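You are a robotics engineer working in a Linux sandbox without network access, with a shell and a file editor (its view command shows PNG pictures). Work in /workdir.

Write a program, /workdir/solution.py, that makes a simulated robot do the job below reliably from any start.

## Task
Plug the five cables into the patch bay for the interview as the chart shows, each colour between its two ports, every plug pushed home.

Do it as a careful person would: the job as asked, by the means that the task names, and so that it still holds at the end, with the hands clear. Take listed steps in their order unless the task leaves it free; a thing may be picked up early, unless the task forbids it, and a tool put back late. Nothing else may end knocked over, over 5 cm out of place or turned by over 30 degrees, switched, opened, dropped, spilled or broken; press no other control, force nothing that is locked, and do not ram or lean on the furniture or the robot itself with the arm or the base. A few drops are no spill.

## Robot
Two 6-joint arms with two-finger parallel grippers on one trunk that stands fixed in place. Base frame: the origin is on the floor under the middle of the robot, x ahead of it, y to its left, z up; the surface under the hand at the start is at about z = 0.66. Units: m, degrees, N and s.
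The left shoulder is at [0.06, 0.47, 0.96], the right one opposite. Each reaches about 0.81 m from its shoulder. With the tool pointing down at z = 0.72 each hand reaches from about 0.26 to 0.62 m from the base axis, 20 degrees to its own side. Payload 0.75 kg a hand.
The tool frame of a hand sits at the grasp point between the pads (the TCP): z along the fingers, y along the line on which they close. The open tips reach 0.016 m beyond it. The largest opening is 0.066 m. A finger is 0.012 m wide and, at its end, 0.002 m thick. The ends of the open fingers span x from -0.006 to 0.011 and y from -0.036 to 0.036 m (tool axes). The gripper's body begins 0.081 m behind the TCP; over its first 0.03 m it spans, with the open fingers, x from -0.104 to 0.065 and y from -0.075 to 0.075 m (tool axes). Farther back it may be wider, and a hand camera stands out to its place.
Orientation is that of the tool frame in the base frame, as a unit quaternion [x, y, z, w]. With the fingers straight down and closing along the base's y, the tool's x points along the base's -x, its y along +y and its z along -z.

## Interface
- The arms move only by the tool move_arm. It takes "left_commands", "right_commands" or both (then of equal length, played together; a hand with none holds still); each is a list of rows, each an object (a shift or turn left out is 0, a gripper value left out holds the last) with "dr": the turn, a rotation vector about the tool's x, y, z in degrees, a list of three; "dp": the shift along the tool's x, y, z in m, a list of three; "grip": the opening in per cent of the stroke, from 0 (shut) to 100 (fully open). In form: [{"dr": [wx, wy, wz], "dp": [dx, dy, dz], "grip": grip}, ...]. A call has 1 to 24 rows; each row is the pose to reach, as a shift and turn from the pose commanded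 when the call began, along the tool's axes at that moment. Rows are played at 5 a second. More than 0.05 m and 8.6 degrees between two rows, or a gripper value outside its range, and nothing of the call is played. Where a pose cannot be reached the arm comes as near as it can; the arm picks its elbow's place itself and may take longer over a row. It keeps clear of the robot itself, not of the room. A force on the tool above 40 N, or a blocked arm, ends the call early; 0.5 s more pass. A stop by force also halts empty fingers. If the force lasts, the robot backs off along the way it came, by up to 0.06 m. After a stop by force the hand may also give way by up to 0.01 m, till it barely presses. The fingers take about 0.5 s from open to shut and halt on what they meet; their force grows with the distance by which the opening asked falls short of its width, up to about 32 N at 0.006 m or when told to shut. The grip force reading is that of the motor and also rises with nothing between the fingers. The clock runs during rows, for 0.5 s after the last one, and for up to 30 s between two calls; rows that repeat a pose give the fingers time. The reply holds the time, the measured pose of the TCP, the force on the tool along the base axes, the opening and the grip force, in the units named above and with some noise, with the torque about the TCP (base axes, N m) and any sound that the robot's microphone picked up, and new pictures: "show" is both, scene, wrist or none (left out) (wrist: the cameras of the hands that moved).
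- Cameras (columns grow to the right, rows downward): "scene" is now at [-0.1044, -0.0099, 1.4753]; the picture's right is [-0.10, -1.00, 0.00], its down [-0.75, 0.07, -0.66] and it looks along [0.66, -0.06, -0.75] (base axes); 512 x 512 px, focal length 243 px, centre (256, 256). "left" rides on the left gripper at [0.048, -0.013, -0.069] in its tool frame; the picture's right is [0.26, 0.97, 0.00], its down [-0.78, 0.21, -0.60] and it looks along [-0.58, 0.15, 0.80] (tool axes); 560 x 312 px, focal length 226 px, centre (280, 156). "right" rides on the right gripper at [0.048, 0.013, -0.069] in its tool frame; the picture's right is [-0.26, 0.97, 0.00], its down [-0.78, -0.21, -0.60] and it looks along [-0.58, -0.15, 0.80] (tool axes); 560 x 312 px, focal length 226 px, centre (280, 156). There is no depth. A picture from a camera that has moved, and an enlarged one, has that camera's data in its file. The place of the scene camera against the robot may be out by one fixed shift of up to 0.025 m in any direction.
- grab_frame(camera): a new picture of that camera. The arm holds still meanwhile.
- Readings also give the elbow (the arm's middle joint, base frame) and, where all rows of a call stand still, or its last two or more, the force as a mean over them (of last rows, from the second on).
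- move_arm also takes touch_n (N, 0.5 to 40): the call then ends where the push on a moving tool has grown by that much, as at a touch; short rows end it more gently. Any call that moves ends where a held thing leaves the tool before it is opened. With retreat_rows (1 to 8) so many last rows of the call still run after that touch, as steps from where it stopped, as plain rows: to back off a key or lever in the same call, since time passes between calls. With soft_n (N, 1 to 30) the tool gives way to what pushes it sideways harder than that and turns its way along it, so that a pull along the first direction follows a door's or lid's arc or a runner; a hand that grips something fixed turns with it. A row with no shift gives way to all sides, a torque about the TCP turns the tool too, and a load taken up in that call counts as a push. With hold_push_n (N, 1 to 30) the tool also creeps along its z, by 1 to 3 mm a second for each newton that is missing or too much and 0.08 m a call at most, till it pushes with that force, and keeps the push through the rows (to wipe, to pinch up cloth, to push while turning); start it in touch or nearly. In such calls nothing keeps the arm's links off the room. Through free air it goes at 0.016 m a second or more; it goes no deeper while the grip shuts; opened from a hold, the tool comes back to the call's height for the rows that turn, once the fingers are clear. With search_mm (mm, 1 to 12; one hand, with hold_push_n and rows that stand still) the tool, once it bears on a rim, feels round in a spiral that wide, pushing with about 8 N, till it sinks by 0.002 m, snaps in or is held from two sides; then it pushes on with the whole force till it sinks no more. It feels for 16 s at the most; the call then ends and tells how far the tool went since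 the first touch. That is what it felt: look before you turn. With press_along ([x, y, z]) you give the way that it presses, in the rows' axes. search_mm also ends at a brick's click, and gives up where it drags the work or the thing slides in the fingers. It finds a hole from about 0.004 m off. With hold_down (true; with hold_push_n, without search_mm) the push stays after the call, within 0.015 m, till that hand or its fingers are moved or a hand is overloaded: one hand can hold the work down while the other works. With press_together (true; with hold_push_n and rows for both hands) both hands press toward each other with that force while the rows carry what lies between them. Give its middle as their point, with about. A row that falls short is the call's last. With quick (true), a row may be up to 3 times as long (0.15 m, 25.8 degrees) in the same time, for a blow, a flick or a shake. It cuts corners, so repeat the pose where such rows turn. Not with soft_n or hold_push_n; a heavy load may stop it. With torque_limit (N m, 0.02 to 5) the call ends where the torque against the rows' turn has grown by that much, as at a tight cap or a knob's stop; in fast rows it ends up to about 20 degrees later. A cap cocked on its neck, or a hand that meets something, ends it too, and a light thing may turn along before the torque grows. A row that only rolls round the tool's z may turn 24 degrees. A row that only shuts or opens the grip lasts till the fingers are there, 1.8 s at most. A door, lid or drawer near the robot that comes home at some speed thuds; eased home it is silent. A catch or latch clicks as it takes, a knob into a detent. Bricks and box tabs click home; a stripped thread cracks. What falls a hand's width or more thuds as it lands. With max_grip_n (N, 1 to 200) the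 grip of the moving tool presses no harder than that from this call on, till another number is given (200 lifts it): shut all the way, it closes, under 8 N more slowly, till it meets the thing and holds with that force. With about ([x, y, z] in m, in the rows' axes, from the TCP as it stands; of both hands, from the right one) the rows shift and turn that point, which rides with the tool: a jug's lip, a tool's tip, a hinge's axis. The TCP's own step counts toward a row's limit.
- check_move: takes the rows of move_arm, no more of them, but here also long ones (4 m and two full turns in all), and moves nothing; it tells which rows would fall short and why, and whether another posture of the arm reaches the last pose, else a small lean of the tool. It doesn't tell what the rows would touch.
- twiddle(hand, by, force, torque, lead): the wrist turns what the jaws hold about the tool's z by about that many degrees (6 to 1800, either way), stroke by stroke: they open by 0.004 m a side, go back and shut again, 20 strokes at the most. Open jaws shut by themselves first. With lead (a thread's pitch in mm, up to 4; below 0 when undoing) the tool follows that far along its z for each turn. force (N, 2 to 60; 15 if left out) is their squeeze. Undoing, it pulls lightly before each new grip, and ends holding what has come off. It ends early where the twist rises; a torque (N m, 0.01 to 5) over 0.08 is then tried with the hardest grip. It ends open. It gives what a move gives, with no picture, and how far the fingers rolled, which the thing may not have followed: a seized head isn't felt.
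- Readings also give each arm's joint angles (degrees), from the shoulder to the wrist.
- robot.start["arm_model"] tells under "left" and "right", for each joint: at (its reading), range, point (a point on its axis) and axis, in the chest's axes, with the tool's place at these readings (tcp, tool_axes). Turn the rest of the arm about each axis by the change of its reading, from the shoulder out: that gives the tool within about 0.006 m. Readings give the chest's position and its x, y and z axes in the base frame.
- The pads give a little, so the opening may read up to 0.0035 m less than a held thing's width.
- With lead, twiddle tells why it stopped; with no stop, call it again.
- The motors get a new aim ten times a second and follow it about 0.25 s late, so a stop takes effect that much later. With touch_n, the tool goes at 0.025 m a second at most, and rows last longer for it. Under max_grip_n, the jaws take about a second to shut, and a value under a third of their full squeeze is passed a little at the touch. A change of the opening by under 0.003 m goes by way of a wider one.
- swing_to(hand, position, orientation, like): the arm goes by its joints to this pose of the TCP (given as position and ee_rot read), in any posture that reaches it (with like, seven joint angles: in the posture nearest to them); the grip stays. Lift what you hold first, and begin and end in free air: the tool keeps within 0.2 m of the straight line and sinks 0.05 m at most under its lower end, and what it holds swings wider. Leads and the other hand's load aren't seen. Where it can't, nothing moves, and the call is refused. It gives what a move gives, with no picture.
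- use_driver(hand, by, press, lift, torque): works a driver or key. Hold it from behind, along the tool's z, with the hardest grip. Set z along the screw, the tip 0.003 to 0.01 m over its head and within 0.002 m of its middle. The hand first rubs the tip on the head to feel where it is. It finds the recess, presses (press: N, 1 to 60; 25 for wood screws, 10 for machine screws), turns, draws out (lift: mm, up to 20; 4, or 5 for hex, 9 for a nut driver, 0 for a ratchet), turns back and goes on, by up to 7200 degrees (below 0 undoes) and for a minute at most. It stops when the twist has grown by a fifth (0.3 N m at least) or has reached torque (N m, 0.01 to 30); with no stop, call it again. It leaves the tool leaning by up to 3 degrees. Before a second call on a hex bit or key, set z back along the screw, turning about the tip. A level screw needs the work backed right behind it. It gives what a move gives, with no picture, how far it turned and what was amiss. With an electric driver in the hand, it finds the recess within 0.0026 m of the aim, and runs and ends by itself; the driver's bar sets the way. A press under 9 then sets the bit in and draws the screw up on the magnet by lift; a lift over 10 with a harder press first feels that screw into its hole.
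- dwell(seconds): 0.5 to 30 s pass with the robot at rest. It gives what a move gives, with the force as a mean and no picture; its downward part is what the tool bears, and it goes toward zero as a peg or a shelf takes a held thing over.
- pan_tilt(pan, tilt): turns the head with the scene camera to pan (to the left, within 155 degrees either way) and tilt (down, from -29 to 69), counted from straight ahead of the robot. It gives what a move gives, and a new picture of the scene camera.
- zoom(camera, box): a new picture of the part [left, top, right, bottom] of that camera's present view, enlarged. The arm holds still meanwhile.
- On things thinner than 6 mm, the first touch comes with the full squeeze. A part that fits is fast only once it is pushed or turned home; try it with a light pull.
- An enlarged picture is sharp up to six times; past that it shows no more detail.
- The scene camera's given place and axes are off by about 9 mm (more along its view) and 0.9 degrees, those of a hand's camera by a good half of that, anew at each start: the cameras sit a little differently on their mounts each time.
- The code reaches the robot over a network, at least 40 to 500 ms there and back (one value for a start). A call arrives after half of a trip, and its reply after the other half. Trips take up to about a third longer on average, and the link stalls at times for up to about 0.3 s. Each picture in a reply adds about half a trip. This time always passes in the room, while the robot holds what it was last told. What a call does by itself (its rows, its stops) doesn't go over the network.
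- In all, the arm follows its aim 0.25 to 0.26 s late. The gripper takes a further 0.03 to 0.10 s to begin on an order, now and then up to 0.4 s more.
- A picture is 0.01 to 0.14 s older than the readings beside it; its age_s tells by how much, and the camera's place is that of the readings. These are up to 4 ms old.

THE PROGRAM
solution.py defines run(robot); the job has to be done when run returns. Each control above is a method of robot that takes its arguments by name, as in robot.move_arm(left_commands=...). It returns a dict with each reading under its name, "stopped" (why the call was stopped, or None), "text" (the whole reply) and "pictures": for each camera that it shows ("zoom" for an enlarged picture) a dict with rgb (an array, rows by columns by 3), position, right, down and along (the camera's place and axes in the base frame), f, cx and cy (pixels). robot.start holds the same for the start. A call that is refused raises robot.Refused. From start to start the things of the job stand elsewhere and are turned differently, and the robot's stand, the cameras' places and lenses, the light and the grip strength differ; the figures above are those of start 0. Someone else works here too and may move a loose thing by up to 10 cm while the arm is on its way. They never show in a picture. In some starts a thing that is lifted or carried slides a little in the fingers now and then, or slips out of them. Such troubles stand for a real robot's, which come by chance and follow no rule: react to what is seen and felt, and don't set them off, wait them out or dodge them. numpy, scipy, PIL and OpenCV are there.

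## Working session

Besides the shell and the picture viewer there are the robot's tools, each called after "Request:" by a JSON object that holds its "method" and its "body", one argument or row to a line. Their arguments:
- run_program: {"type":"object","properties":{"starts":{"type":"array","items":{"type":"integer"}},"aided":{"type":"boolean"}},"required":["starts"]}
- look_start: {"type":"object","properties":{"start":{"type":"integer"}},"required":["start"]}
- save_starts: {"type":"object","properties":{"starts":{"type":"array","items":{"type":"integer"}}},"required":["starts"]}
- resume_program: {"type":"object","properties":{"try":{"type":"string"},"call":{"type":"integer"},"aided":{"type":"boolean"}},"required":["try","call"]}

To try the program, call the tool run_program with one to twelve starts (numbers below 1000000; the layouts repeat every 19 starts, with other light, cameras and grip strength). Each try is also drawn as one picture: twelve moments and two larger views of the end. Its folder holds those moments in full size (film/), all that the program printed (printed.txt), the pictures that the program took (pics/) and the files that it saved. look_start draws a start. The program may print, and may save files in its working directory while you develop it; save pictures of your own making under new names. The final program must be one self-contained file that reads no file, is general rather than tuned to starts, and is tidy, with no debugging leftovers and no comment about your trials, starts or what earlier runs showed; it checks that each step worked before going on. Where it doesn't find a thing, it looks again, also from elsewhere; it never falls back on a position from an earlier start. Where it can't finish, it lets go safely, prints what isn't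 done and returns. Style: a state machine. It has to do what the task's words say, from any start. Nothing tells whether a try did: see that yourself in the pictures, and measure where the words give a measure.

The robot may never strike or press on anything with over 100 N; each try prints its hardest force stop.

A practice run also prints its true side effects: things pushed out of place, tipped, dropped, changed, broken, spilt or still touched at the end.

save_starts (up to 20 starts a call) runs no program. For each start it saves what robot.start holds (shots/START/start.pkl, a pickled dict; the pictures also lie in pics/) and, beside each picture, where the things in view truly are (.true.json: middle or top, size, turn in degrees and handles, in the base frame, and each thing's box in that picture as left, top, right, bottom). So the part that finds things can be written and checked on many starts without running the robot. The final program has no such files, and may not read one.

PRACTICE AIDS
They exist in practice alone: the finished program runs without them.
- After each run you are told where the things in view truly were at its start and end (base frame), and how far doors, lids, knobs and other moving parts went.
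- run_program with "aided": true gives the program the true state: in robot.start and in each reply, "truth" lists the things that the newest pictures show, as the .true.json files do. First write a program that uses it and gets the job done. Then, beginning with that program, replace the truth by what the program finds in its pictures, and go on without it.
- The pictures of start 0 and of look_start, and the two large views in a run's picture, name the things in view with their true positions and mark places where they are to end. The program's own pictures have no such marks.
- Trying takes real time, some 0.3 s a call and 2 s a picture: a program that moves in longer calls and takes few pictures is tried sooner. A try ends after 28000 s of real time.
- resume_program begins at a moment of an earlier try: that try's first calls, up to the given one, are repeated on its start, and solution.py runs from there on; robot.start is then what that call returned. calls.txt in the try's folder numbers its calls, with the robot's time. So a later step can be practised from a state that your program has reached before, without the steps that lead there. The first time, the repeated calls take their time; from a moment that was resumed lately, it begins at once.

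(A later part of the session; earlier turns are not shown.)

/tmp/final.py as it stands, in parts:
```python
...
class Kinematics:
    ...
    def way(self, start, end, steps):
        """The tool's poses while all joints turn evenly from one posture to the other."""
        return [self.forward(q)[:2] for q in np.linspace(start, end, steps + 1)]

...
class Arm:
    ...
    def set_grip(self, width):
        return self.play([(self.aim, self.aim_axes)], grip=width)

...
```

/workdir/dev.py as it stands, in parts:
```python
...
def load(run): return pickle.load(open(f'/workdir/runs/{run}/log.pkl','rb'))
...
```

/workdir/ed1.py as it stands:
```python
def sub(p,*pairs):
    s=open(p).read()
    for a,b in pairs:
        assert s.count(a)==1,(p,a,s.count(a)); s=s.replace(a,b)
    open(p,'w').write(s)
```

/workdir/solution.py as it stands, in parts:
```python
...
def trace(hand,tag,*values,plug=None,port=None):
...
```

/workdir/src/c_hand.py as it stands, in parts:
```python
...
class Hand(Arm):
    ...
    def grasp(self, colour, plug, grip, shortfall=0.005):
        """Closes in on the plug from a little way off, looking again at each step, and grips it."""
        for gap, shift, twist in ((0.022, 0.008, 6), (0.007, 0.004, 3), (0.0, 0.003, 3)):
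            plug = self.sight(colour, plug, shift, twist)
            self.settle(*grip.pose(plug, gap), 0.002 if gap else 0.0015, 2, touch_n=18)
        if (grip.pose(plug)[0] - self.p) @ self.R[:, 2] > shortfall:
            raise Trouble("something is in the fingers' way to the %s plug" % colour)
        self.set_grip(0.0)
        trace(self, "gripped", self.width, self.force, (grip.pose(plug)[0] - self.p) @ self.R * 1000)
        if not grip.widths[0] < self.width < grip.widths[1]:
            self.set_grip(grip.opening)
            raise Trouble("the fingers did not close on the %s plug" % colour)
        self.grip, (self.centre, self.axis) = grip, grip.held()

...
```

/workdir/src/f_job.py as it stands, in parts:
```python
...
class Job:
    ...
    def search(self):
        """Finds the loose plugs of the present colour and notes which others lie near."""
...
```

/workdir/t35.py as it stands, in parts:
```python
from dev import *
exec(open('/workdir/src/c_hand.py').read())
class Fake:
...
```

View /workdir/m.png

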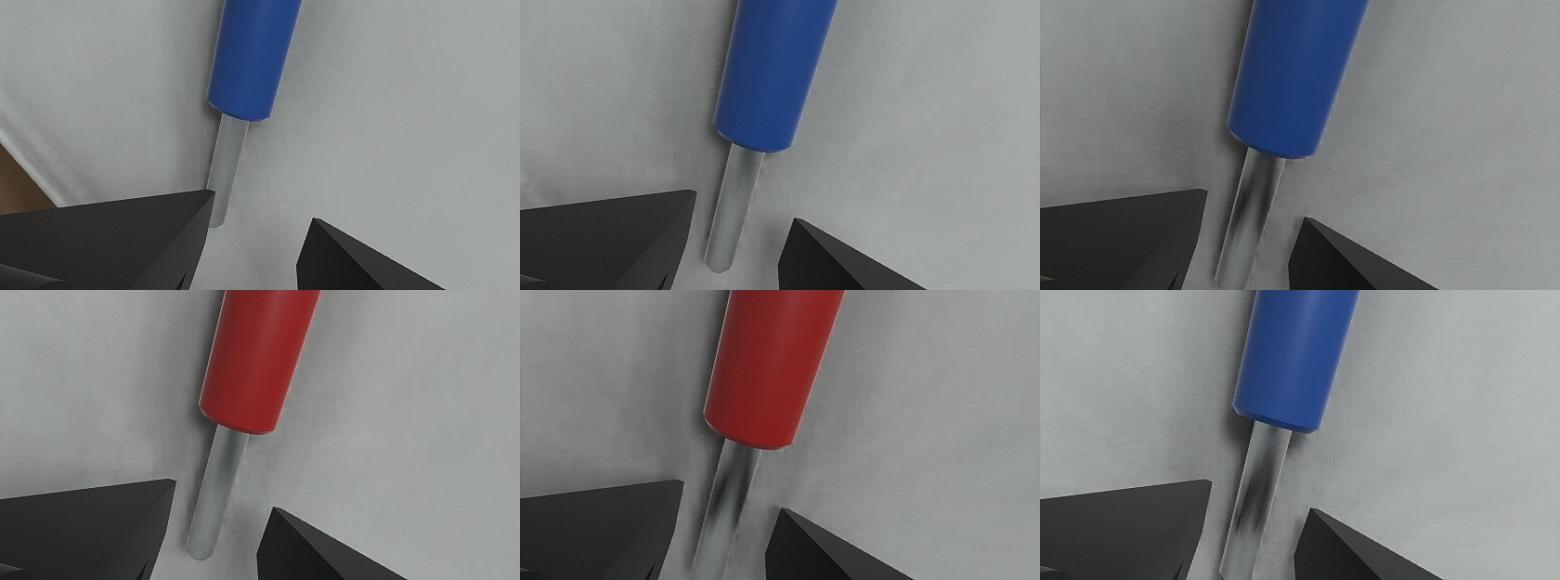

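```bash
cd /workdir && cat > t51.py <<'E'
from dev import *
import re
rows=[]
for run in sorted(glob.glob('runs/02[%s]*'%sys.argv[1])):
    if not glob.glob(run+'/log.pkl'): continue
    L=load(run[5:]); state=''; part=''
    calls={e['n']:e for e in L if 'n' in e}
    for e in L:
        t=e.get('trace','')
        if '===' in t: state=t.split()[-1]
        if ' route ' in t: w=t.split(); part=(w[6],w[7],w[8])
        if ' gripped ' in t and state=='pick':
            n=int(re.search(r'#(\d+)',t).group(1)); s='left' if t.split()[2]=='l' else 'right'
            a,b=calls[n-1]['r'],calls[n]['r']
            off=np.array(re.findall(r'\[(.*?)\]',t)[1].split(),float)
            rows.append((run[5:],n,part,a[s+'_ft_force'][2],b[s+'_ft_force'][2],b[s+'_grip_width'],off[2],bool(b['stopped'])))
for k in ('pin','barrel'):
    R=[r for r in rows if r[2][0]==k]; A=np.array([r[3:7] for r in R])
    print(k,len(R),sum(r[7] for r in R)); print(np.percentile(A,[0,10,25,50,75,90,100],axis=0))
for r in rows:
    if r[7] or r[3]>9 or r[4]>14: print(r)
E
python t51.py 4-8
```

```text
pin 219 2
[[-3.1    -1.      0.     -0.8   ]
 [ 2.68    1.58    0.0048 -0.12  ]
 [ 4.6     3.3     0.0048  0.3   ]
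 [ 6.9     5.1     0.005   1.1   ]
 [10.9     7.9     0.0051  2.    ]
 [13.7    11.22    0.0051  2.92  ]
 [21.6    21.8     0.0134  5.3   ]]
barrel 147 0
[[-2.7    -0.2     0.0125 -0.8   ]
 [ 2.4     1.9     0.0126 -0.24  ]
 [ 3.85    3.7     0.0127  0.    ]
 [ 6.      5.3     0.0128  0.3   ]
 [ 8.55    7.25    0.0129  0.8   ]
 [10.92    8.9     0.013   1.44  ]
 [17.     13.4     0.0158  4.8   ]]
('024_start32', 33, ('barrel', '0', '32'), 9.5, 7.9, 0.0126, np.float64(1.0), False)
('024_start32', 81, ('pin', '0', '5'), 18.1, 17.2, 0.0051, np.float64(3.9), False)
('024_start32', 204, ('pin', '0', '5'), 10.9, 11.7, 0.0048, np.float64(3.2), False)
('024_start32', 325, ('pin', '0', '5'), 15.4, 13.4, 0.0048, np.float64(2.3), False)
('024_start32', 398, ('barrel', '0', '24'), 9.7, 6.6, 0.0126, np.float64(0.8), False)
('024_start32', 524, ('barrel', '0', '40'), 16.6, 7.5, 0.0126, np.float64(0.4), False)
('024_start33', 107, ('pin', '0', '5'), 10.7, 11.8, 0.005, np.float64(1.4), False)
('024_start33', 175, ('pin', '0', '5'), 10.9, 9.2, 0.005, np.float64(2.8), False)
('024_start33', 316, ('pin', '0', '5'), 13.0, 8.7, 0.005, np.float64(2.0), False)
('024_start33', 385, ('pin', '0', '5'), 13.9, 11.1, 0.005, np.float64(2.1), False)
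('024_start35', 84, ('pin', '0', '30'), 9.6, 9.7, 0.005, np.float64(0.5), False)
('024_start35', 218, ('pin', '0', '15'), 13.9, 8.6, 0.005, np.float64(2.3), False)
('024_start35', 288, ('pin', '0', '23'), 13.3, 8.6, 0.005, np.float64(-0.2), False)
('024_start35', 605, ('pin', '0', '5'), 10.7, 12.8, 0.005, np.float64(1.6), False)
('024_start36', 123, ('pin', '-24', '5'), 10.3, 5.4, 0.005, np.float64(0.1), False)
('024_start36', 299, ('pin', '0', '5'), 13.5, 12.8, 0.005, np.float64(1.9), False)
('024_start36', 442, ('pin', '0', '-8'), 13.1, 9.6, 0.005, np.float64(3.7), False)
('024_start36', 509, ('barrel', '0', '21'), 11.1, 7.8, 0.0129, np.float64(1.2), False)
('024_start36', 913, ('barrel', '8', '21'), 10.3, 5.6, 0.0129, np.float64(0.8), False)
('024_start37', 501, ('pin', '12', '5'), 11.4, 8.0, 0.0048, np.float64(1.4), False)
('024_start38', 34, ('pin', '0', '5'), 12.1, 9.6, 0.0049, np.float64(2.0), False)
('024_start38', 177, ('pin', '0', '5'), 10.9, 8.4, 0.0049, np.float64(1.9), False)
('024_start38', 247, ('pin', '0', '5'), 12.9, 14.4, 0.0051, np.float64(2.2), False)
('024_start38', 320, ('pin', '0', '5'), 11.4, 7.9, 0.0049, np.float64(2.2), False)
('024_start38', 594, ('barrel', '0', '36'), 11.5, 8.5, 0.0127, np.float64(0.0), False)
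('024_start38', 643, ('barrel', '0', '32'), 9.2, 7.6, 0.013, np.float64(1.8), False)
('025_start39', 486, ('barrel', '8', '21'), 10.8, 6.3, 0.0128, np.float64(2.1), False)
('025_start40', 175, ('pin', '0', '15'), 12.5, 4.5, 0.0048, np.float64(0.5), False)
('025_start40', 248, ('pin', '0', '15'), 9.6, 10.0, 0.0048, np.float64(1.3), False)
('025_start41', 104, ('pin', '0', '5'), 13.2, 8.4, 0.0051, np.float64(1.8), False)
('025_start41', 324, ('pin', '0', '5'), 13.7, 6.7, 0.0051, np.float64(0.9), False)
('025_start47', 32, ('barrel', '0', '32'), 9.3, 8.1, 0.013, np.float64(1.3), False)
('025_start47', 153, ('barrel', '0', '32'), 15.9, 8.8, 0.013, np.float64(1.1), False)
('025_start47', 277, ('barrel', '0', '32'), 12.3, 6.4, 0.013, np.float64(0.5), False)
('026_start119', 86, ('pin', '0', '5'), 15.1, 14.5, 0.0052, np.float64(2.0), False)
('026_start119', 206, ('pin', '0', '5'), 12.4, 11.8, 0.0051, np.float64(0.7), False)
('026_start120', 98, ('pin', '-12', '5'), 11.4, 4.0, 0.005, np.float64(-0.39), False)
('026_start120', 364, ('pin', '0', '5'), 10.4, 8.0, 0.005, np.float64(1.5), False)
('026_start121', 83, ('pin', '-12', '-8'), 12.3, 10.1, 0.0051, np.float64(3.2), False)
('026_start121', 271, ('pin', '0', '5'), 17.5, 11.1, 0.0051, np.float64(2.0), False)
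('026_start121', 343, ('pin', '0', '5'), 9.4, 5.9, 0.0051, np.float64(1.7), False)
('026_start121', 417, ('barrel', '0', '32'), 9.7, 9.5, 0.0129, np.float64(-0.3), False)
('026_start121', 466, ('pin', '0', '5'), 21.6, 21.8, 0.0051, np.float64(5.3), False)
('026_start122', 290, ('pin', '0', '23'), 9.4, 4.5, 0.005, np.float64(0.3), False)
('026_start123', 569, ('pin', '0', '15'), 20.0, 11.3, 0.005, np.float64(2.9), False)
('026_start123', 695, ('pin', '12', '5'), 11.5, 6.8, 0.005, np.float64(1.6), False)
('026_start123', 770, ('barrel', '0', '32'), 11.8, 9.2, 0.013, np.float64(0.6), False)
('026_start124', 285, ('pin', '0', '5'), 9.8, 7.3, 0.0049, np.float64(2.0), False)
('026_start124', 352, ('pin', '0', '5'), 11.8, 10.6, 0.0049, np.float64(3.1), False)
('026_start124', 488, ('pin', '12', '5'), 13.7, 7.0, 0.0048, np.float64(2.3), False)
('026_start124', 611, ('pin', '0', '5'), 11.8, 7.9, 0.0049, np.float64(1.6), False)
('026_start125', 34, ('barrel', '0', '32'), 13.7, 7.8, 0.0128, np.float64(0.5), False)
('026_start125', 88, ('pin', '0', '15'), 9.3, 7.2, 0.0052, np.float64(2.1), False)
('026_start126', 457, ('barrel', '0', '32'), 11.5, 7.9, 0.0127, np.float64(-0.2), False)
('026_start126', 507, ('pin', '0', '5'), 15.5, 16.1, 0.0049, np.float64(1.5), False)
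('026_start127', 86, ('pin', '0', '5'), 17.3, 11.7, 0.0048, np.float64(3.9), False)
('026_start127', 265, ('barrel', '0', '32'), 9.7, 7.3, 0.0126, np.float64(0.3), False)
('026_start127', 317, ('pin', '0', '5'), 15.4, 13.0, 0.0048, np.float64(1.9), False)
('026_start127', 553, ('pin', '12', '30'), 9.2, 3.8, 0.0048, np.float64(-0.324), False)
('026_start128', 489, ('pin', '0', '5'), 14.2, 7.0, 0.0051, np.float64(1.5), False)
('027_start122', 33, ('barrel', '0', '32'), 9.3, 9.6, 0.0127, np.float64(0.8), False)
('027_start122', 280, ('pin', '0', '23'), 10.7, 5.4, 0.005, np.float64(0.7), False)
('027_start123', 83, ('pin', '-12', '-8'), 11.3, 3.8, 0.005, np.float64(-0.1), False)
('027_start123', 151, ('barrel', '0', '32'), 10.6, 7.7, 0.0128, np.float64(0.7), False)
('027_start123', 287, ('barrel', '0', '32'), 13.3, 6.8, 0.013, np.float64(0.7), False)
('027_start125', 84, ('pin', '0', '15'), 11.2, 7.4, 0.0052, np.float64(1.8), False)
('027_start125', 152, ('barrel', '0', '32'), 9.9, 7.0, 0.013, np.float64(0.0), False)
('027_start125', 278, ('barrel', '0', '36'), 9.4, 7.8, 0.0128, np.float64(-0.3), False)
('027_start125', 330, ('pin', '0', '5'), 12.4, 6.6, 0.0052, np.float64(0.7), False)
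('027_start129', 33, ('barrel', '0', '32'), 9.2, 7.5, 0.0126, np.float64(-0.5), False)
('027_start129', 433, ('barrel', '0', '24'), 10.1, 8.9, 0.0128, np.float64(1.4), False)
('027_start129', 615, ('pin', '0', '5'), 11.0, 10.3, 0.005, np.float64(3.7), False)
('027_start130', 566, ('barrel', '0', '36'), 9.3, 7.8, 0.0126, np.float64(1.0), False)
('027_start131', 181, ('pin', '0', '5'), 18.1, 14.0, 0.0049, np.float64(2.6), False)
('027_start131', 249, ('pin', '0', '5'), 13.9, 10.7, 0.0049, np.float64(1.7), False)
('027_start132', 365, ('barrel', '0', '32'), 15.3, 10.2, 0.0127, np.float64(0.1), False)
('027_start132', 549, ('barrel', '0', '36'), 14.0, 10.0, 0.0127, np.float64(0.0), False)
('027_start132', 598, ('pin', '0', '5'), 13.6, 15.2, 0.0049, np.float64(1.7), False)
('027_start132', 799, ('pin', '0', '5'), 20.2, 16.3, 0.0049, np.float64(3.8), False)
('027_start133', 33, ('pin', '0', '5'), 15.5, 6.7, 0.0048, np.float64(2.5), False)
('027_start133', 240, ('pin', '0', '5'), 9.4, 8.4, 0.0048, np.float64(2.6), False)
('027_start133', 371, ('pin', '0', '5'), 13.7, 8.8, 0.0048, np.float64(1.6), False)
('027_start133', 444, ('barrel', '0', '21'), 10.8, 8.6, 0.0128, np.float64(1.2), False)
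('027_start133', 487, ('pin', '0', '5'), 17.1, 10.3, 0.0051, np.float64(3.0), False)
('027_start133', 613, ('pin', '0', '5'), 11.9, 7.1, 0.0048, np.float64(2.2), False)
('027_start136', 515, ('pin', '12', '23'), 14.6, 6.4, 0.0051, np.float64(0.7), False)
('028_start132', 156, ('pin', '0', '-8'), 19.9, 17.0, 0.0049, np.float64(4.2), False)
('028_start132', 226, ('barrel', '0', '28'), 11.3, 12.5, 0.0127, np.float64(1.3), False)
('028_start132', 284, ('pin', '-12', '30'), 9.7, 6.3, 0.0047, np.float64(1.3), False)
('028_start132', 474, ('barrel', '0', '36'), 16.1, 11.1, 0.0127, np.float64(0.1), False)
('028_start132', 647, ('pin', '0', '5'), 10.6, 9.2, 0.0049, np.float64(1.4), False)
('028_start136', 91, ('pin', '0', '5'), 13.0, 9.1, 0.0051, np.float64(1.3), False)
('028_start136', 222, ('pin', '0', '5'), 8.3, 0.6, 0.011, np.float64(1.2), True)
('028_start136', 242, ('pin', '0', '-8'), 14.4, 11.4, 0.0051, np.float64(1.6), False)
('028_start136', 308, ('pin', '0', '5'), 12.1, 6.6, 0.0051, np.float64(1.8), False)
('028_start136', 377, ('pin', '0', '5'), 9.7, 1.8, 0.0134, np.float64(2.2), True)
('028_start136', 398, ('pin', '0', '-8'), 13.7, 10.4, 0.0051, np.float64(1.8), False)
('028_start137', 82, ('pin', '0', '5'), 9.4, 11.3, 0.0051, np.float64(1.1), False)
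('028_start137', 283, ('pin', '0', '5'), 10.9, 8.8, 0.0051, np.float64(0.9), False)
('028_start138', 84, ('pin', '0', '5'), 12.1, 8.9, 0.0051, np.float64(3.3), False)
('028_start138', 273, ('barrel', '0', '36'), 11.3, 8.8, 0.0128, np.float64(0.5), False)
('028_start138', 323, ('pin', '0', '5'), 12.8, 14.0, 0.0051, np.float64(1.2), False)
('028_start138', 391, ('barrel', '0', '36'), 17.0, 12.6, 0.013, np.float64(0.2), False)
('028_start138', 441, ('pin', '12', '15'), 16.9, 6.7, 0.0048, np.float64(0.7), False)
('028_start138', 562, ('pin', '0', '15'), 12.4, 4.6, 0.0051, np.float64(1.0), False)
```

```bash
cd /workdir && python - <<'E'
from ed1 import sub
sub('src/c_hand.py',
('''        self.set_grip(0.0)
        trace(self, "gripped"''','''        if not self.set_grip(0.0):  # A stop by force halts the fingers and makes the hand give way.
            self.set_grip(0.0)
        trace(self, "gripped"'''))
E
sh build.sh && cp solution.py dev_029.py && python final.py /workdir/solution.py && grep -n -i -e trace -e truth -e pickle -e 'open(' solution.py; sed -n 1,135p solution.py
```

```text
undefined set()
never used set()
attrs never read set()
1794 lines
"""Plugs five patch cables into a patch bay as the chart on the wall shows.

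The scene camera reads the chart, finds the plugs and checks each one in its port. The arms are too soft to be
steered by their readings alone, so the hands' cameras guide every grasp and every insertion. Job is the state machine.
"""
from collections import Counter
from contextlib import suppress

import cv2
import numpy as np
from PIL import Image, ImageDraw, ImageFont
from scipy import ndimage, optimize
from scipy.spatial.transform import Rotation

# ---------------------------------------------------------------- the arms

X, Y, Z = np.eye(3)
DOWN = np.diag([-1.0, 1.0, -1.0])


def turn(axis, degrees):
    return Rotation.from_rotvec(np.radians(degrees) * np.asarray(axis, float)).as_matrix()


def rotvec(matrix):
    return Rotation.from_matrix(matrix).as_rotvec()


def rotmat(vector):
    return Rotation.from_rotvec(vector).as_matrix()


def unit(vector):
    return vector / np.linalg.norm(vector, axis=-1, keepdims=True)


def norm(vector):
    return float(np.linalg.norm(vector))


def attitude(yaw=0.0, roll=0.0, lean=0.0):
    """Tool axes for a plug that points along yaw, the fingers leaning toward its tip."""
    return turn(Z, yaw) @ turn(X, roll) @ turn(Y, -lean) @ DOWN


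class Trouble(Exception):
    """A step did not work out."""


class Kinematics:
    """Forward and inverse kinematics of one arm's six moving joints."""

    JOINTS = [0, 1, 3, 4, 5, 6]

    def __init__(self, start, side):
        model, chest = start["arm_model"][side], np.array(start["chest position"])
        self.home = np.radians(model["at"])[self.JOINTS]
        self.limits = np.radians(model["range"])[self.JOINTS]
        self.points = np.array(model["point"])[self.JOINTS] + chest
        self.axes = unit(np.array(model["axis"])[self.JOINTS])
        self.tcp = np.array(model["tcp"]) + chest
        self.tool = Rotation.from_matrix(np.array(model["tool_axes"]).T).as_matrix()

    def forward(self, q):
        """Position, axes and Jacobian of the tool."""
        R, t, axes, points = np.eye(3), np.zeros(3), [], []
        for axis, point, step in zip(self.axes, self.points, rotmat(self.axes * (q - self.home)[:, None])):
            axes.append(R @ axis)
            points.append(R @ point + t)
            R, t = R @ step, R @ (point - step @ point) + t
        p, axes = R @ self.tcp + t, np.array(axes)
        return p, R @ self.tool, np.vstack([np.cross(axes, p - np.array(points)).T, axes.T])

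    def way(self, start, end, steps):
        """The tool's poses while all joints turn evenly from one posture to the other."""
        return [self.forward(q)[:2] for q in np.linspace(start, end, steps + 1)]

    def inverse(self, p, R, q, calm=0.0):
        """The joint angles next to q that reach the pose, or None.

        With calm, a nearly straight wrist gives up a little of the turn rather than spin the forearm.
        """
        first, forearm = q[3], np.eye(6)[3] * calm
        scale = np.array([10, 10, 10, 1, 1, 1, 1])
        for _ in range(50):
            here, axes, J = self.forward(q)
            error = scale * np.r_[p - here, rotvec(R @ axes.T), calm * (first - q[3])]
            J = scale[:, None] * np.vstack([J, forearm])
            step = np.linalg.solve(J.T @ J + 1e-6 * np.eye(6), J.T @ error)
            if np.abs(step).max() < 1e-4:
                return q if norm(p - here) < 0.001 else None
            q = q + step * min(1.0, 0.5 / np.abs(step).max())
        return None

    def postures(self, p, R):
        """The postures that reach the pose with some room left at every joint."""
        for wrist in (1.0, -1.0, 0.4):
            q = self.inverse(p, R, np.r_[self.home[:3], 0.0, wrist, 0.0], calm=0.02)
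            if q is not None and 0.35 < q[2] < np.pi:
                break
        else:
            return []
        found = []
        for twin in (q, q * [1, 1, 1, 1, -1, 1] + [0, 0, 0, np.pi, 0, np.pi]):
            twin = (twin + np.pi) % (2 * np.pi) - np.pi
            if np.all((twin > self.limits[:, 0] + 0.03) & (twin < self.limits[:, 1] - 0.03)):
                found.append(twin)
        return found

    def posture_like(self, p, R, like):
        """Of the postures that reach the pose, the one next to like, or None."""
        return min(self.postures(p, R), key=lambda q: norm(q - like), default=None)


class Arm:
    """One arm: its readings, the pose that it was last told, and its moves."""

    STIFFNESS = np.array([70.0, 150, 150, 35, 70, 8])
    # Friction and sag: how far a joint's command has to lead, either way, before the joint follows.
    SLACK = np.radians([[-0.12, -2.0, -0.82, -0.22, -0.24, -0.12], [0.12, -0.28, 0.08, 0.18, 0.2, 0.12]])

    def __init__(self, robot, side):
        self.robot, self.side = robot, side
        self.sign = 1 if side == "left" else -1
        self.kin = Kinematics(robot.start, side)
        self.learnt, self.heard_snap, self.aim_known = np.zeros((2, 6)), False, True
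        self.read(robot.start)
        self.aim, self.aim_axes = self.p.copy(), self.R.copy()

    def read(self, reply):
        self.p = np.array(reply[self.side + "_position"])
        self.R = Rotation.from_quat(reply[self.side + "_ee_rot"]).as_matrix()
        self.q = np.radians(reply[self.side + "_joint angles"])[Kinematics.JOINTS]
        self.width = reply[self.side + "_grip_width"]
        self.heard_snap |= "snap" in str(reply.get("heard"))
```

```bash
cd /workdir && cat src/d_port.py src/e_chart.py | grep -v 'trace('
```

```text
# ---------------------------------------------------------------- plugging in

def port_roll(hand, index, lean):
    """The least roll toward its own side with which the hand can push a plug into the port, or None."""
    bay, port, limit = hand.room.bay, hand.room.port(index), np.degrees(hand.kin.limits[1, 1])
    for roll, spare in ((0, 6), (10, 6), (18, 6), (25, 3.5)):
        R = bay.R @ attitude(0, -hand.sign * roll, lean)
        postures = [hand.kin.postures(port + bay.R @ place, R) for place in ([-0.01, 0, 0.008], [-0.08, 0, 0.008])]
        if all(postures):
            _, shoulder, elbow, _, wrist, _ = np.degrees([found[0] for found in postures]).T
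            if shoulder.max() < limit - spare and elbow.min() > 42 and abs(wrist).min() > 14:
                return -hand.sign * roll
    return None


class Docking:
    """Brings a hand to a port. The hand's readings are some degrees off, so its camera relates it to the bay."""

    DEPTH, MOST_FORCE = PIN_TIP - SEATED, 14.0
    # Places to look for the bay from: along its x, the share of the way from its middle to the port, and the height.
    LOOKOUTS = ((-0.095, 0.7, 0.12), (-0.125, 0.45, 0.115), (-0.065, 0.45, 0.145), (-0.11, 1.0, 0.14))

    def __init__(self, hand, index, roll):
        self.hand, self.index, self.roll = hand, index, roll
        self.ways = hand.room.bay.R
        self.anchor = self.place = self.seen_axes = self.trim = None

    def note(self, bay):
        hand = self.hand
        self.anchor, self.place, self.seen_axes = hand.p, (hand.p - bay.p) @ bay.R, bay.R

    def hand_place(self):
        """The tool's place in the bay's frame."""
        return self.place + (self.hand.p - self.anchor) @ self.ways

    def seen_at(self, point):
        """Where the hand's camera would now see a point of the bay's frame."""
        return self.hand.p + self.seen_axes @ (point - self.hand_place())

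    def tip(self):
        """The plug's tip from the port, and the plug's axis, in the bay's frame."""
        hand = self.hand
        axes = self.seen_axes.T @ hand.R
        return self.hand_place() + axes @ (hand.centre + PIN_TIP * hand.axis) - port_place(self.index), axes @ hand.axis

    def depth(self):
        return self.tip()[0][0]

    def pose(self, tip):
        """The reading at which the plug points into the bay with its tip there."""
        place, axes = self.hand.carrying(port_place(self.index) + tip - PIN_TIP * X, np.eye(3), self.roll)
        return self.anchor + self.ways @ (place - self.place), self.seen_axes @ axes

    def covered(self, view):
        """Where the fingers and the plug between them cover the picture."""
        hand, mask = self.hand, view.finger_mask()
        return mask | plug_mask(view, hand.p + hand.R @ hand.centre, hand.R @ hand.axis) if hand.holds() else mask

    def survey(self, lean):
        """Finds the bay from above, where the ports can be told apart; returns its place."""
        hand, room = self.hand, self.hand.room
        for ahead, share, height in self.LOOKOUTS:
            place = [ahead, share * port_place(self.index)[1], height]
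            hand.travel(room.bay.p + self.ways @ place, self.ways @ attitude(0, self.roll, lean))
            view = hand.look()
            prior, pivot = Fit.guess(hand.p, self.ways, 0.016, 4.5), (hand.p - room.bay.p) @ self.ways
            bay = search_bay(view, prior, self.covered(view), room.filled, 50, (16, 12, 10, 8, 6, 4, 3, 2), pivot)
            if bay.met.sum() > 150 and bay.met.mean() > 0.5 and bay.margin > 40:
                self.note(bay)
                return hand.p - self.ways @ self.place
        raise Trouble("the %s camera does not find the bay" % hand.side)

    def follow(self, view, shift, twist):
        """Takes the bay's pose anew from a picture; returns how many edges bore it out."""
        hand, covered = self.hand, self.covered(view)
        for index in hand.room.filled:
            covered |= plug_mask(view, self.seen_at(port_place(index) - SEATED * X), self.seen_axes[:, 0])
        port = self.seen_at(port_place(self.index))
        prior = Fit.guess(port, self.seen_axes, shift, twist)
        widest = min(2 * shift, 0.005)
        reaches = np.maximum(1.5, view.scale(port) * np.r_[widest, np.geomspace(0.7 * widest, 0.0005, 5)])
        image, outline = bay_image(view), bay_outline(view, covered, port_place(self.index), hand.room.filled)
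        starts = prior.scatter(6 + int(6000 * shift))
        fits = [fit_edges(view, image, outline, prior, reaches, 0.8, start) for start in starts]
        seen = max(fits, key=lambda fit: np.sum(1.5 * fit.met - 0.5))
        if seen.met.sum() < 8 or seen.met.mean() < 0.45:
            return 0
        self.note(Fit(seen.p - seen.R @ port_place(self.index), seen.R, seen.doubt))
        return seen.met.sum()

    def window(self, view):
        """The place for the tip, a little before the port, from which the camera sees its ring between the fingers."""
        hand, covered = self.hand, self.covered(view)
        ring = np.array([turn(X, degrees) @ Y for degrees in range(0, 360, 15)]) * (RING_RADIUS + 0.003)

        def merit(tip):
            place, axes = hand.carrying(tip - PIN_TIP * X, np.eye(3), self.roll)
            return view.shows(hand.p + (ring - place) @ axes @ hand.R.T, covered).mean() - 15 * norm(tip[1:])

        return max((np.array([-18, y, z]) / 1000 for y in range(-14, 15, 2) for z in range(-10, 11, 2)), key=merit)

    def come_down(self):
        hand = self.hand
        hand.travel(*self.pose(np.array([-0.03, 0, 0.05])), hand.q)
        if not self.follow(hand.look(), 0.005, 1.2):
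            raise Trouble("the bay is not where it was")

    def find_port(self, colour, doubted):
        """Looks at the port from its line; where that leaves a doubt, also from where its whole ring shows."""
        hand, tip = self.hand, -0.018 * X
        for attempt in range(4):
            hand.settle(*self.pose(tip), 0.002, 2, step=0.012)
            view = hand.see_held(colour)
            if self.follow(view, 0.004, 0.4) > 14 and (attempt > 0 or not doubted):
                hand.settle(*self.pose(-0.011 * X), 0.004, 2, step=0.004)
                return
            tip = self.window(view)
        raise Trouble("the %s camera does not find the port" % hand.side)

    def line_up(self, colour):
        """Nudges the hand till the camera shows the tip right before the hole."""
        hand = self.hand
        for _ in range(4):
            for _ in range(6):
                hand.steer(*self.pose(-0.0045 * X), step=0.004)
                if norm(self.tip()[0][1:]) < 0.0009:
                    break
            self.follow(hand.see_held(colour), 0.001, 0.2)
            tip, axis = self.tip()
            if norm(tip[1:]) < 0.0014 and norm(axis[1:]) < 0.045:
                return
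        raise Trouble("the %s plug does not line up with its port" % colour)

    def enter(self):
        """Feeds the pin in along its line, too gently to do harm where the tip meets the panel; returns its depth."""
        hand, force, stalls = self.hand, 0.0, 0
        depth = self.depth()
        while depth < 0.015 and stalls < 4:
            command = hand.command_for(*self.pose(X * max(depth + 0.003, 0.001)), force * self.ways[:, 0])
            whole = hand.play(hand.steps_to(*command, 0.003))
            before, depth = depth, self.depth()
            stalls = 4 if not whole else stalls + 1 if depth - before < 0.0012 else 0
            if stalls:
                force = min(force + 1.5, 3)
        return depth

    def stray(self):
        """The change of the joints that brings the hand back to within the hole's play of its line."""
        hand = self.hand
        p, R = self.pose(self.depth() * X)
        shift, twist = p - hand.p, rotvec(R @ hand.R.T)
        shift, twist = shift - np.clip(shift, -0.0005, 0.0005), twist - np.clip(twist, -0.006, 0.006)
        return hand.joints_to(hand.p + shift, rotmat(twist) @ hand.R)

    def twisted(self, degrees):
        """The reading with the plug a little deeper and turned about itself."""
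        hand = self.hand
        centre, twist = hand.p + hand.R @ hand.centre, turn(hand.R @ hand.axis, degrees)
        return centre + twist @ (hand.p - centre) + 0.001 * self.ways[:, 0], twist @ hand.R

    def press(self, force, twisting):
        """One press along the plug; a twist to and fro frees it where it sticks."""
        hand, stray = self.hand, self.stray()
        self.trim = np.clip(self.trim + 0.5 * stray, -0.015, 0.015)
        commands = [hand.command_for(*self.twisted(degrees), force * self.ways[:, 0], stray + self.trim)
                    for degrees in ((0, 3, 6, 3, 0, -3, -6, -3, 0) if twisting else (0,))]
        return hand.play(hand.steps_to(*commands[0], 0.003) + commands[1:])

    def press_home(self):
        """Presses with a growing force till the plug snaps in, and once more to bring it to its stop."""
        force, stalls, self.trim = 4.0, 0, np.zeros(6)
        depth = self.depth()
        while not self.hand.heard_snap and depth < self.DEPTH + 0.002 and (stalls < 3 or force < self.MOST_FORCE):
            if stalls:
                force = min(force + 2, self.MOST_FORCE)
            if not self.press(force, stalls > 0):
                return
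            before, depth = depth, self.depth()
            stalls = stalls + 1 if depth - before < 0.001 else 0
        if self.hand.heard_snap:
            self.press(max(6.0, force - 2), True)

    def push(self):
        """Pushes the plug in and eases off; returns how deep the tip went and whether the plug snapped home."""
        hand = self.hand
        hand.heard_snap = False
        if self.enter() > 0.007:
            self.press_home()
        depth = self.depth()
        hand.play(hand.steps_to(*hand.command_for(hand.p, hand.R), 0.004))
        return depth, hand.heard_snap


# ---------------------------------------------------------------- the chart

# The labels on the bay, from left to right: six outputs, then six inputs.
LABELS = ("AUX", "MIX", "MUSIC", "CALLER", "GUEST", "HOST",
          "TRACK 1", "TRACK 2", "TRACK 3", "TRACK 4", "PHONES", "SPEAKER")
LETTER_HEIGHT = 20


def word_shape(ink, stretch=1.0):
    """The ink, cut to its bounds and brought to the common letter height."""
    rows, columns = np.flatnonzero((ink > 0.5).mean(1) > 0.03), np.flatnonzero((ink > 0.5).any(0))
    if len(rows) < 5 or len(columns) < 5:
        raise Trouble("a name is missing on the chart")
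    ink = ink[rows[0]:rows[-1] + 1, columns[0]:columns[-1] + 1]
    size = (round(stretch * LETTER_HEIGHT * ink.shape[1] / ink.shape[0]), LETTER_HEIGHT)
    return cv2.GaussianBlur(np.pad(cv2.resize(ink, size, interpolation=cv2.INTER_AREA), ((0, 0), (3, 3))), (0, 0), 0.9)


def printed_word(text):
    """The label in bold sans-serif letters; the figure 1 gets a foot."""
    paper, font = Image.new("L", (600, 120)), ImageFont.load_default(64)
    pen, text = ImageDraw.Draw(paper), text.replace(" ", "  ")
    pen.text((20, 90), text, 255, font, anchor="ls", stroke_width=1, stroke_fill=255)
    if text.endswith("1"):
        stem = paper.getbbox()[2] - 4
        pen.rectangle((stem - 13, 84, stem + 13, 90), 255)
    return word_shape(np.asarray(paper, np.float32) / 255, 1.17)


def word_distance(first, second):
    """How unlike two words are, either being stretched here and there to match the other."""
    cost = np.sum((first.T[:, None] - second.T[None]) ** 2, axis=2)
    total = np.full(np.add(cost.shape, 2), np.inf)
    total[1, 1] = 0
    for row in range(len(cost)):
        ways = total[row + 1, 1:-1], total[row + 1, :-2] + cost[row] + 0.3, total[row, 1:-1] + cost[row] + 0.3
        total[row + 2, 2:] = cost[row] + np.min(ways, axis=0)
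    return total[-1, -1] / max(cost.shape)


def written_word(view, end, way, side):
    """The word beside one end of a cable's symbol."""
    across, up = np.meshgrid(np.linspace(0.03, 1.08, 300)[::side] * side, np.linspace(0.15, -0.11, 75))
    light = sample(view.rgb.max(2), view.project(end + across[..., None] * way + up[..., None] * np.cross(way, X)))
    dark = 1 - light / np.percentile(light, 80)
    ink = np.clip(dark / max(np.percentile(dark, 97), 0.3), 0, 1).astype(np.float32)
    labels, _ = ndimage.label(ink > 0.5)
    letters = [k + 1 for k, (rows, columns) in enumerate(ndimage.find_objects(labels))
               if 0 < rows.start and rows.start + 24 < rows.stop < min(rows.start + 55, len(ink))
               and ink[rows, columns].max() > 0.8]
    return word_shape(ink * ndimage.binary_dilation(np.isin(labels, letters), iterations=3))


def read_chart(view, wall):
    """The colour of the cable for each port that the chart on the wall names."""
    sideways, height = np.meshgrid(np.arange(0.5, -0.6, -0.001), np.arange(1.2, DESK + 0.05, -0.001))
    places = np.stack([np.full_like(height, wall), sideways, height], -1)
    pixels, words, distances = view.project(places), [printed_word(label) for label in LABELS], ([], [])
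    for colour in COLOURS:
        painted = sample(colour_mask(view, colour).astype(np.float32), pixels) * view.holds(pixels) > 0.5
        painted = ndimage.binary_opening(painted, np.ones((5, 5)))
        labels, count = ndimage.label(ndimage.maximum_filter(painted, (9, 131)))
        marks = [places[painted & (labels == k + 1)] for k in range(count)]
        marks = [mark for mark in marks if 0.08 < np.ptp(mark[:, 1]) < 0.22 and np.ptp(mark[:, 2]) < 0.04]
        if not marks:
            raise Trouble("the chart does not show the %s cable" % colour)
        mark = max(marks, key=len)
        line = np.polyfit(mark[:, 1], mark[:, 2], 1)
        left, right = (np.array([wall, y, np.polyval(line, y)]) for y in (mark[:, 1].max(), mark[:, 1].min()))
        for table, end, side, choice in zip(distances, (left, right), (-1, 1), (words[:6], words[6:])):
            written = written_word(view, end, right - left, side)
            table.append([word_distance(written, word) for word in choice])
    chart = {}
    for first, table in zip((0, 6), map(np.array, distances)):
        rows, ports = optimize.linear_sum_assignment(table)
        if table[rows, ports].max() > 1.0:
            raise Trouble("a name on the chart is not legible")
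        chart.update(zip((first + ports).tolist(), COLOURS))
    return chart
```

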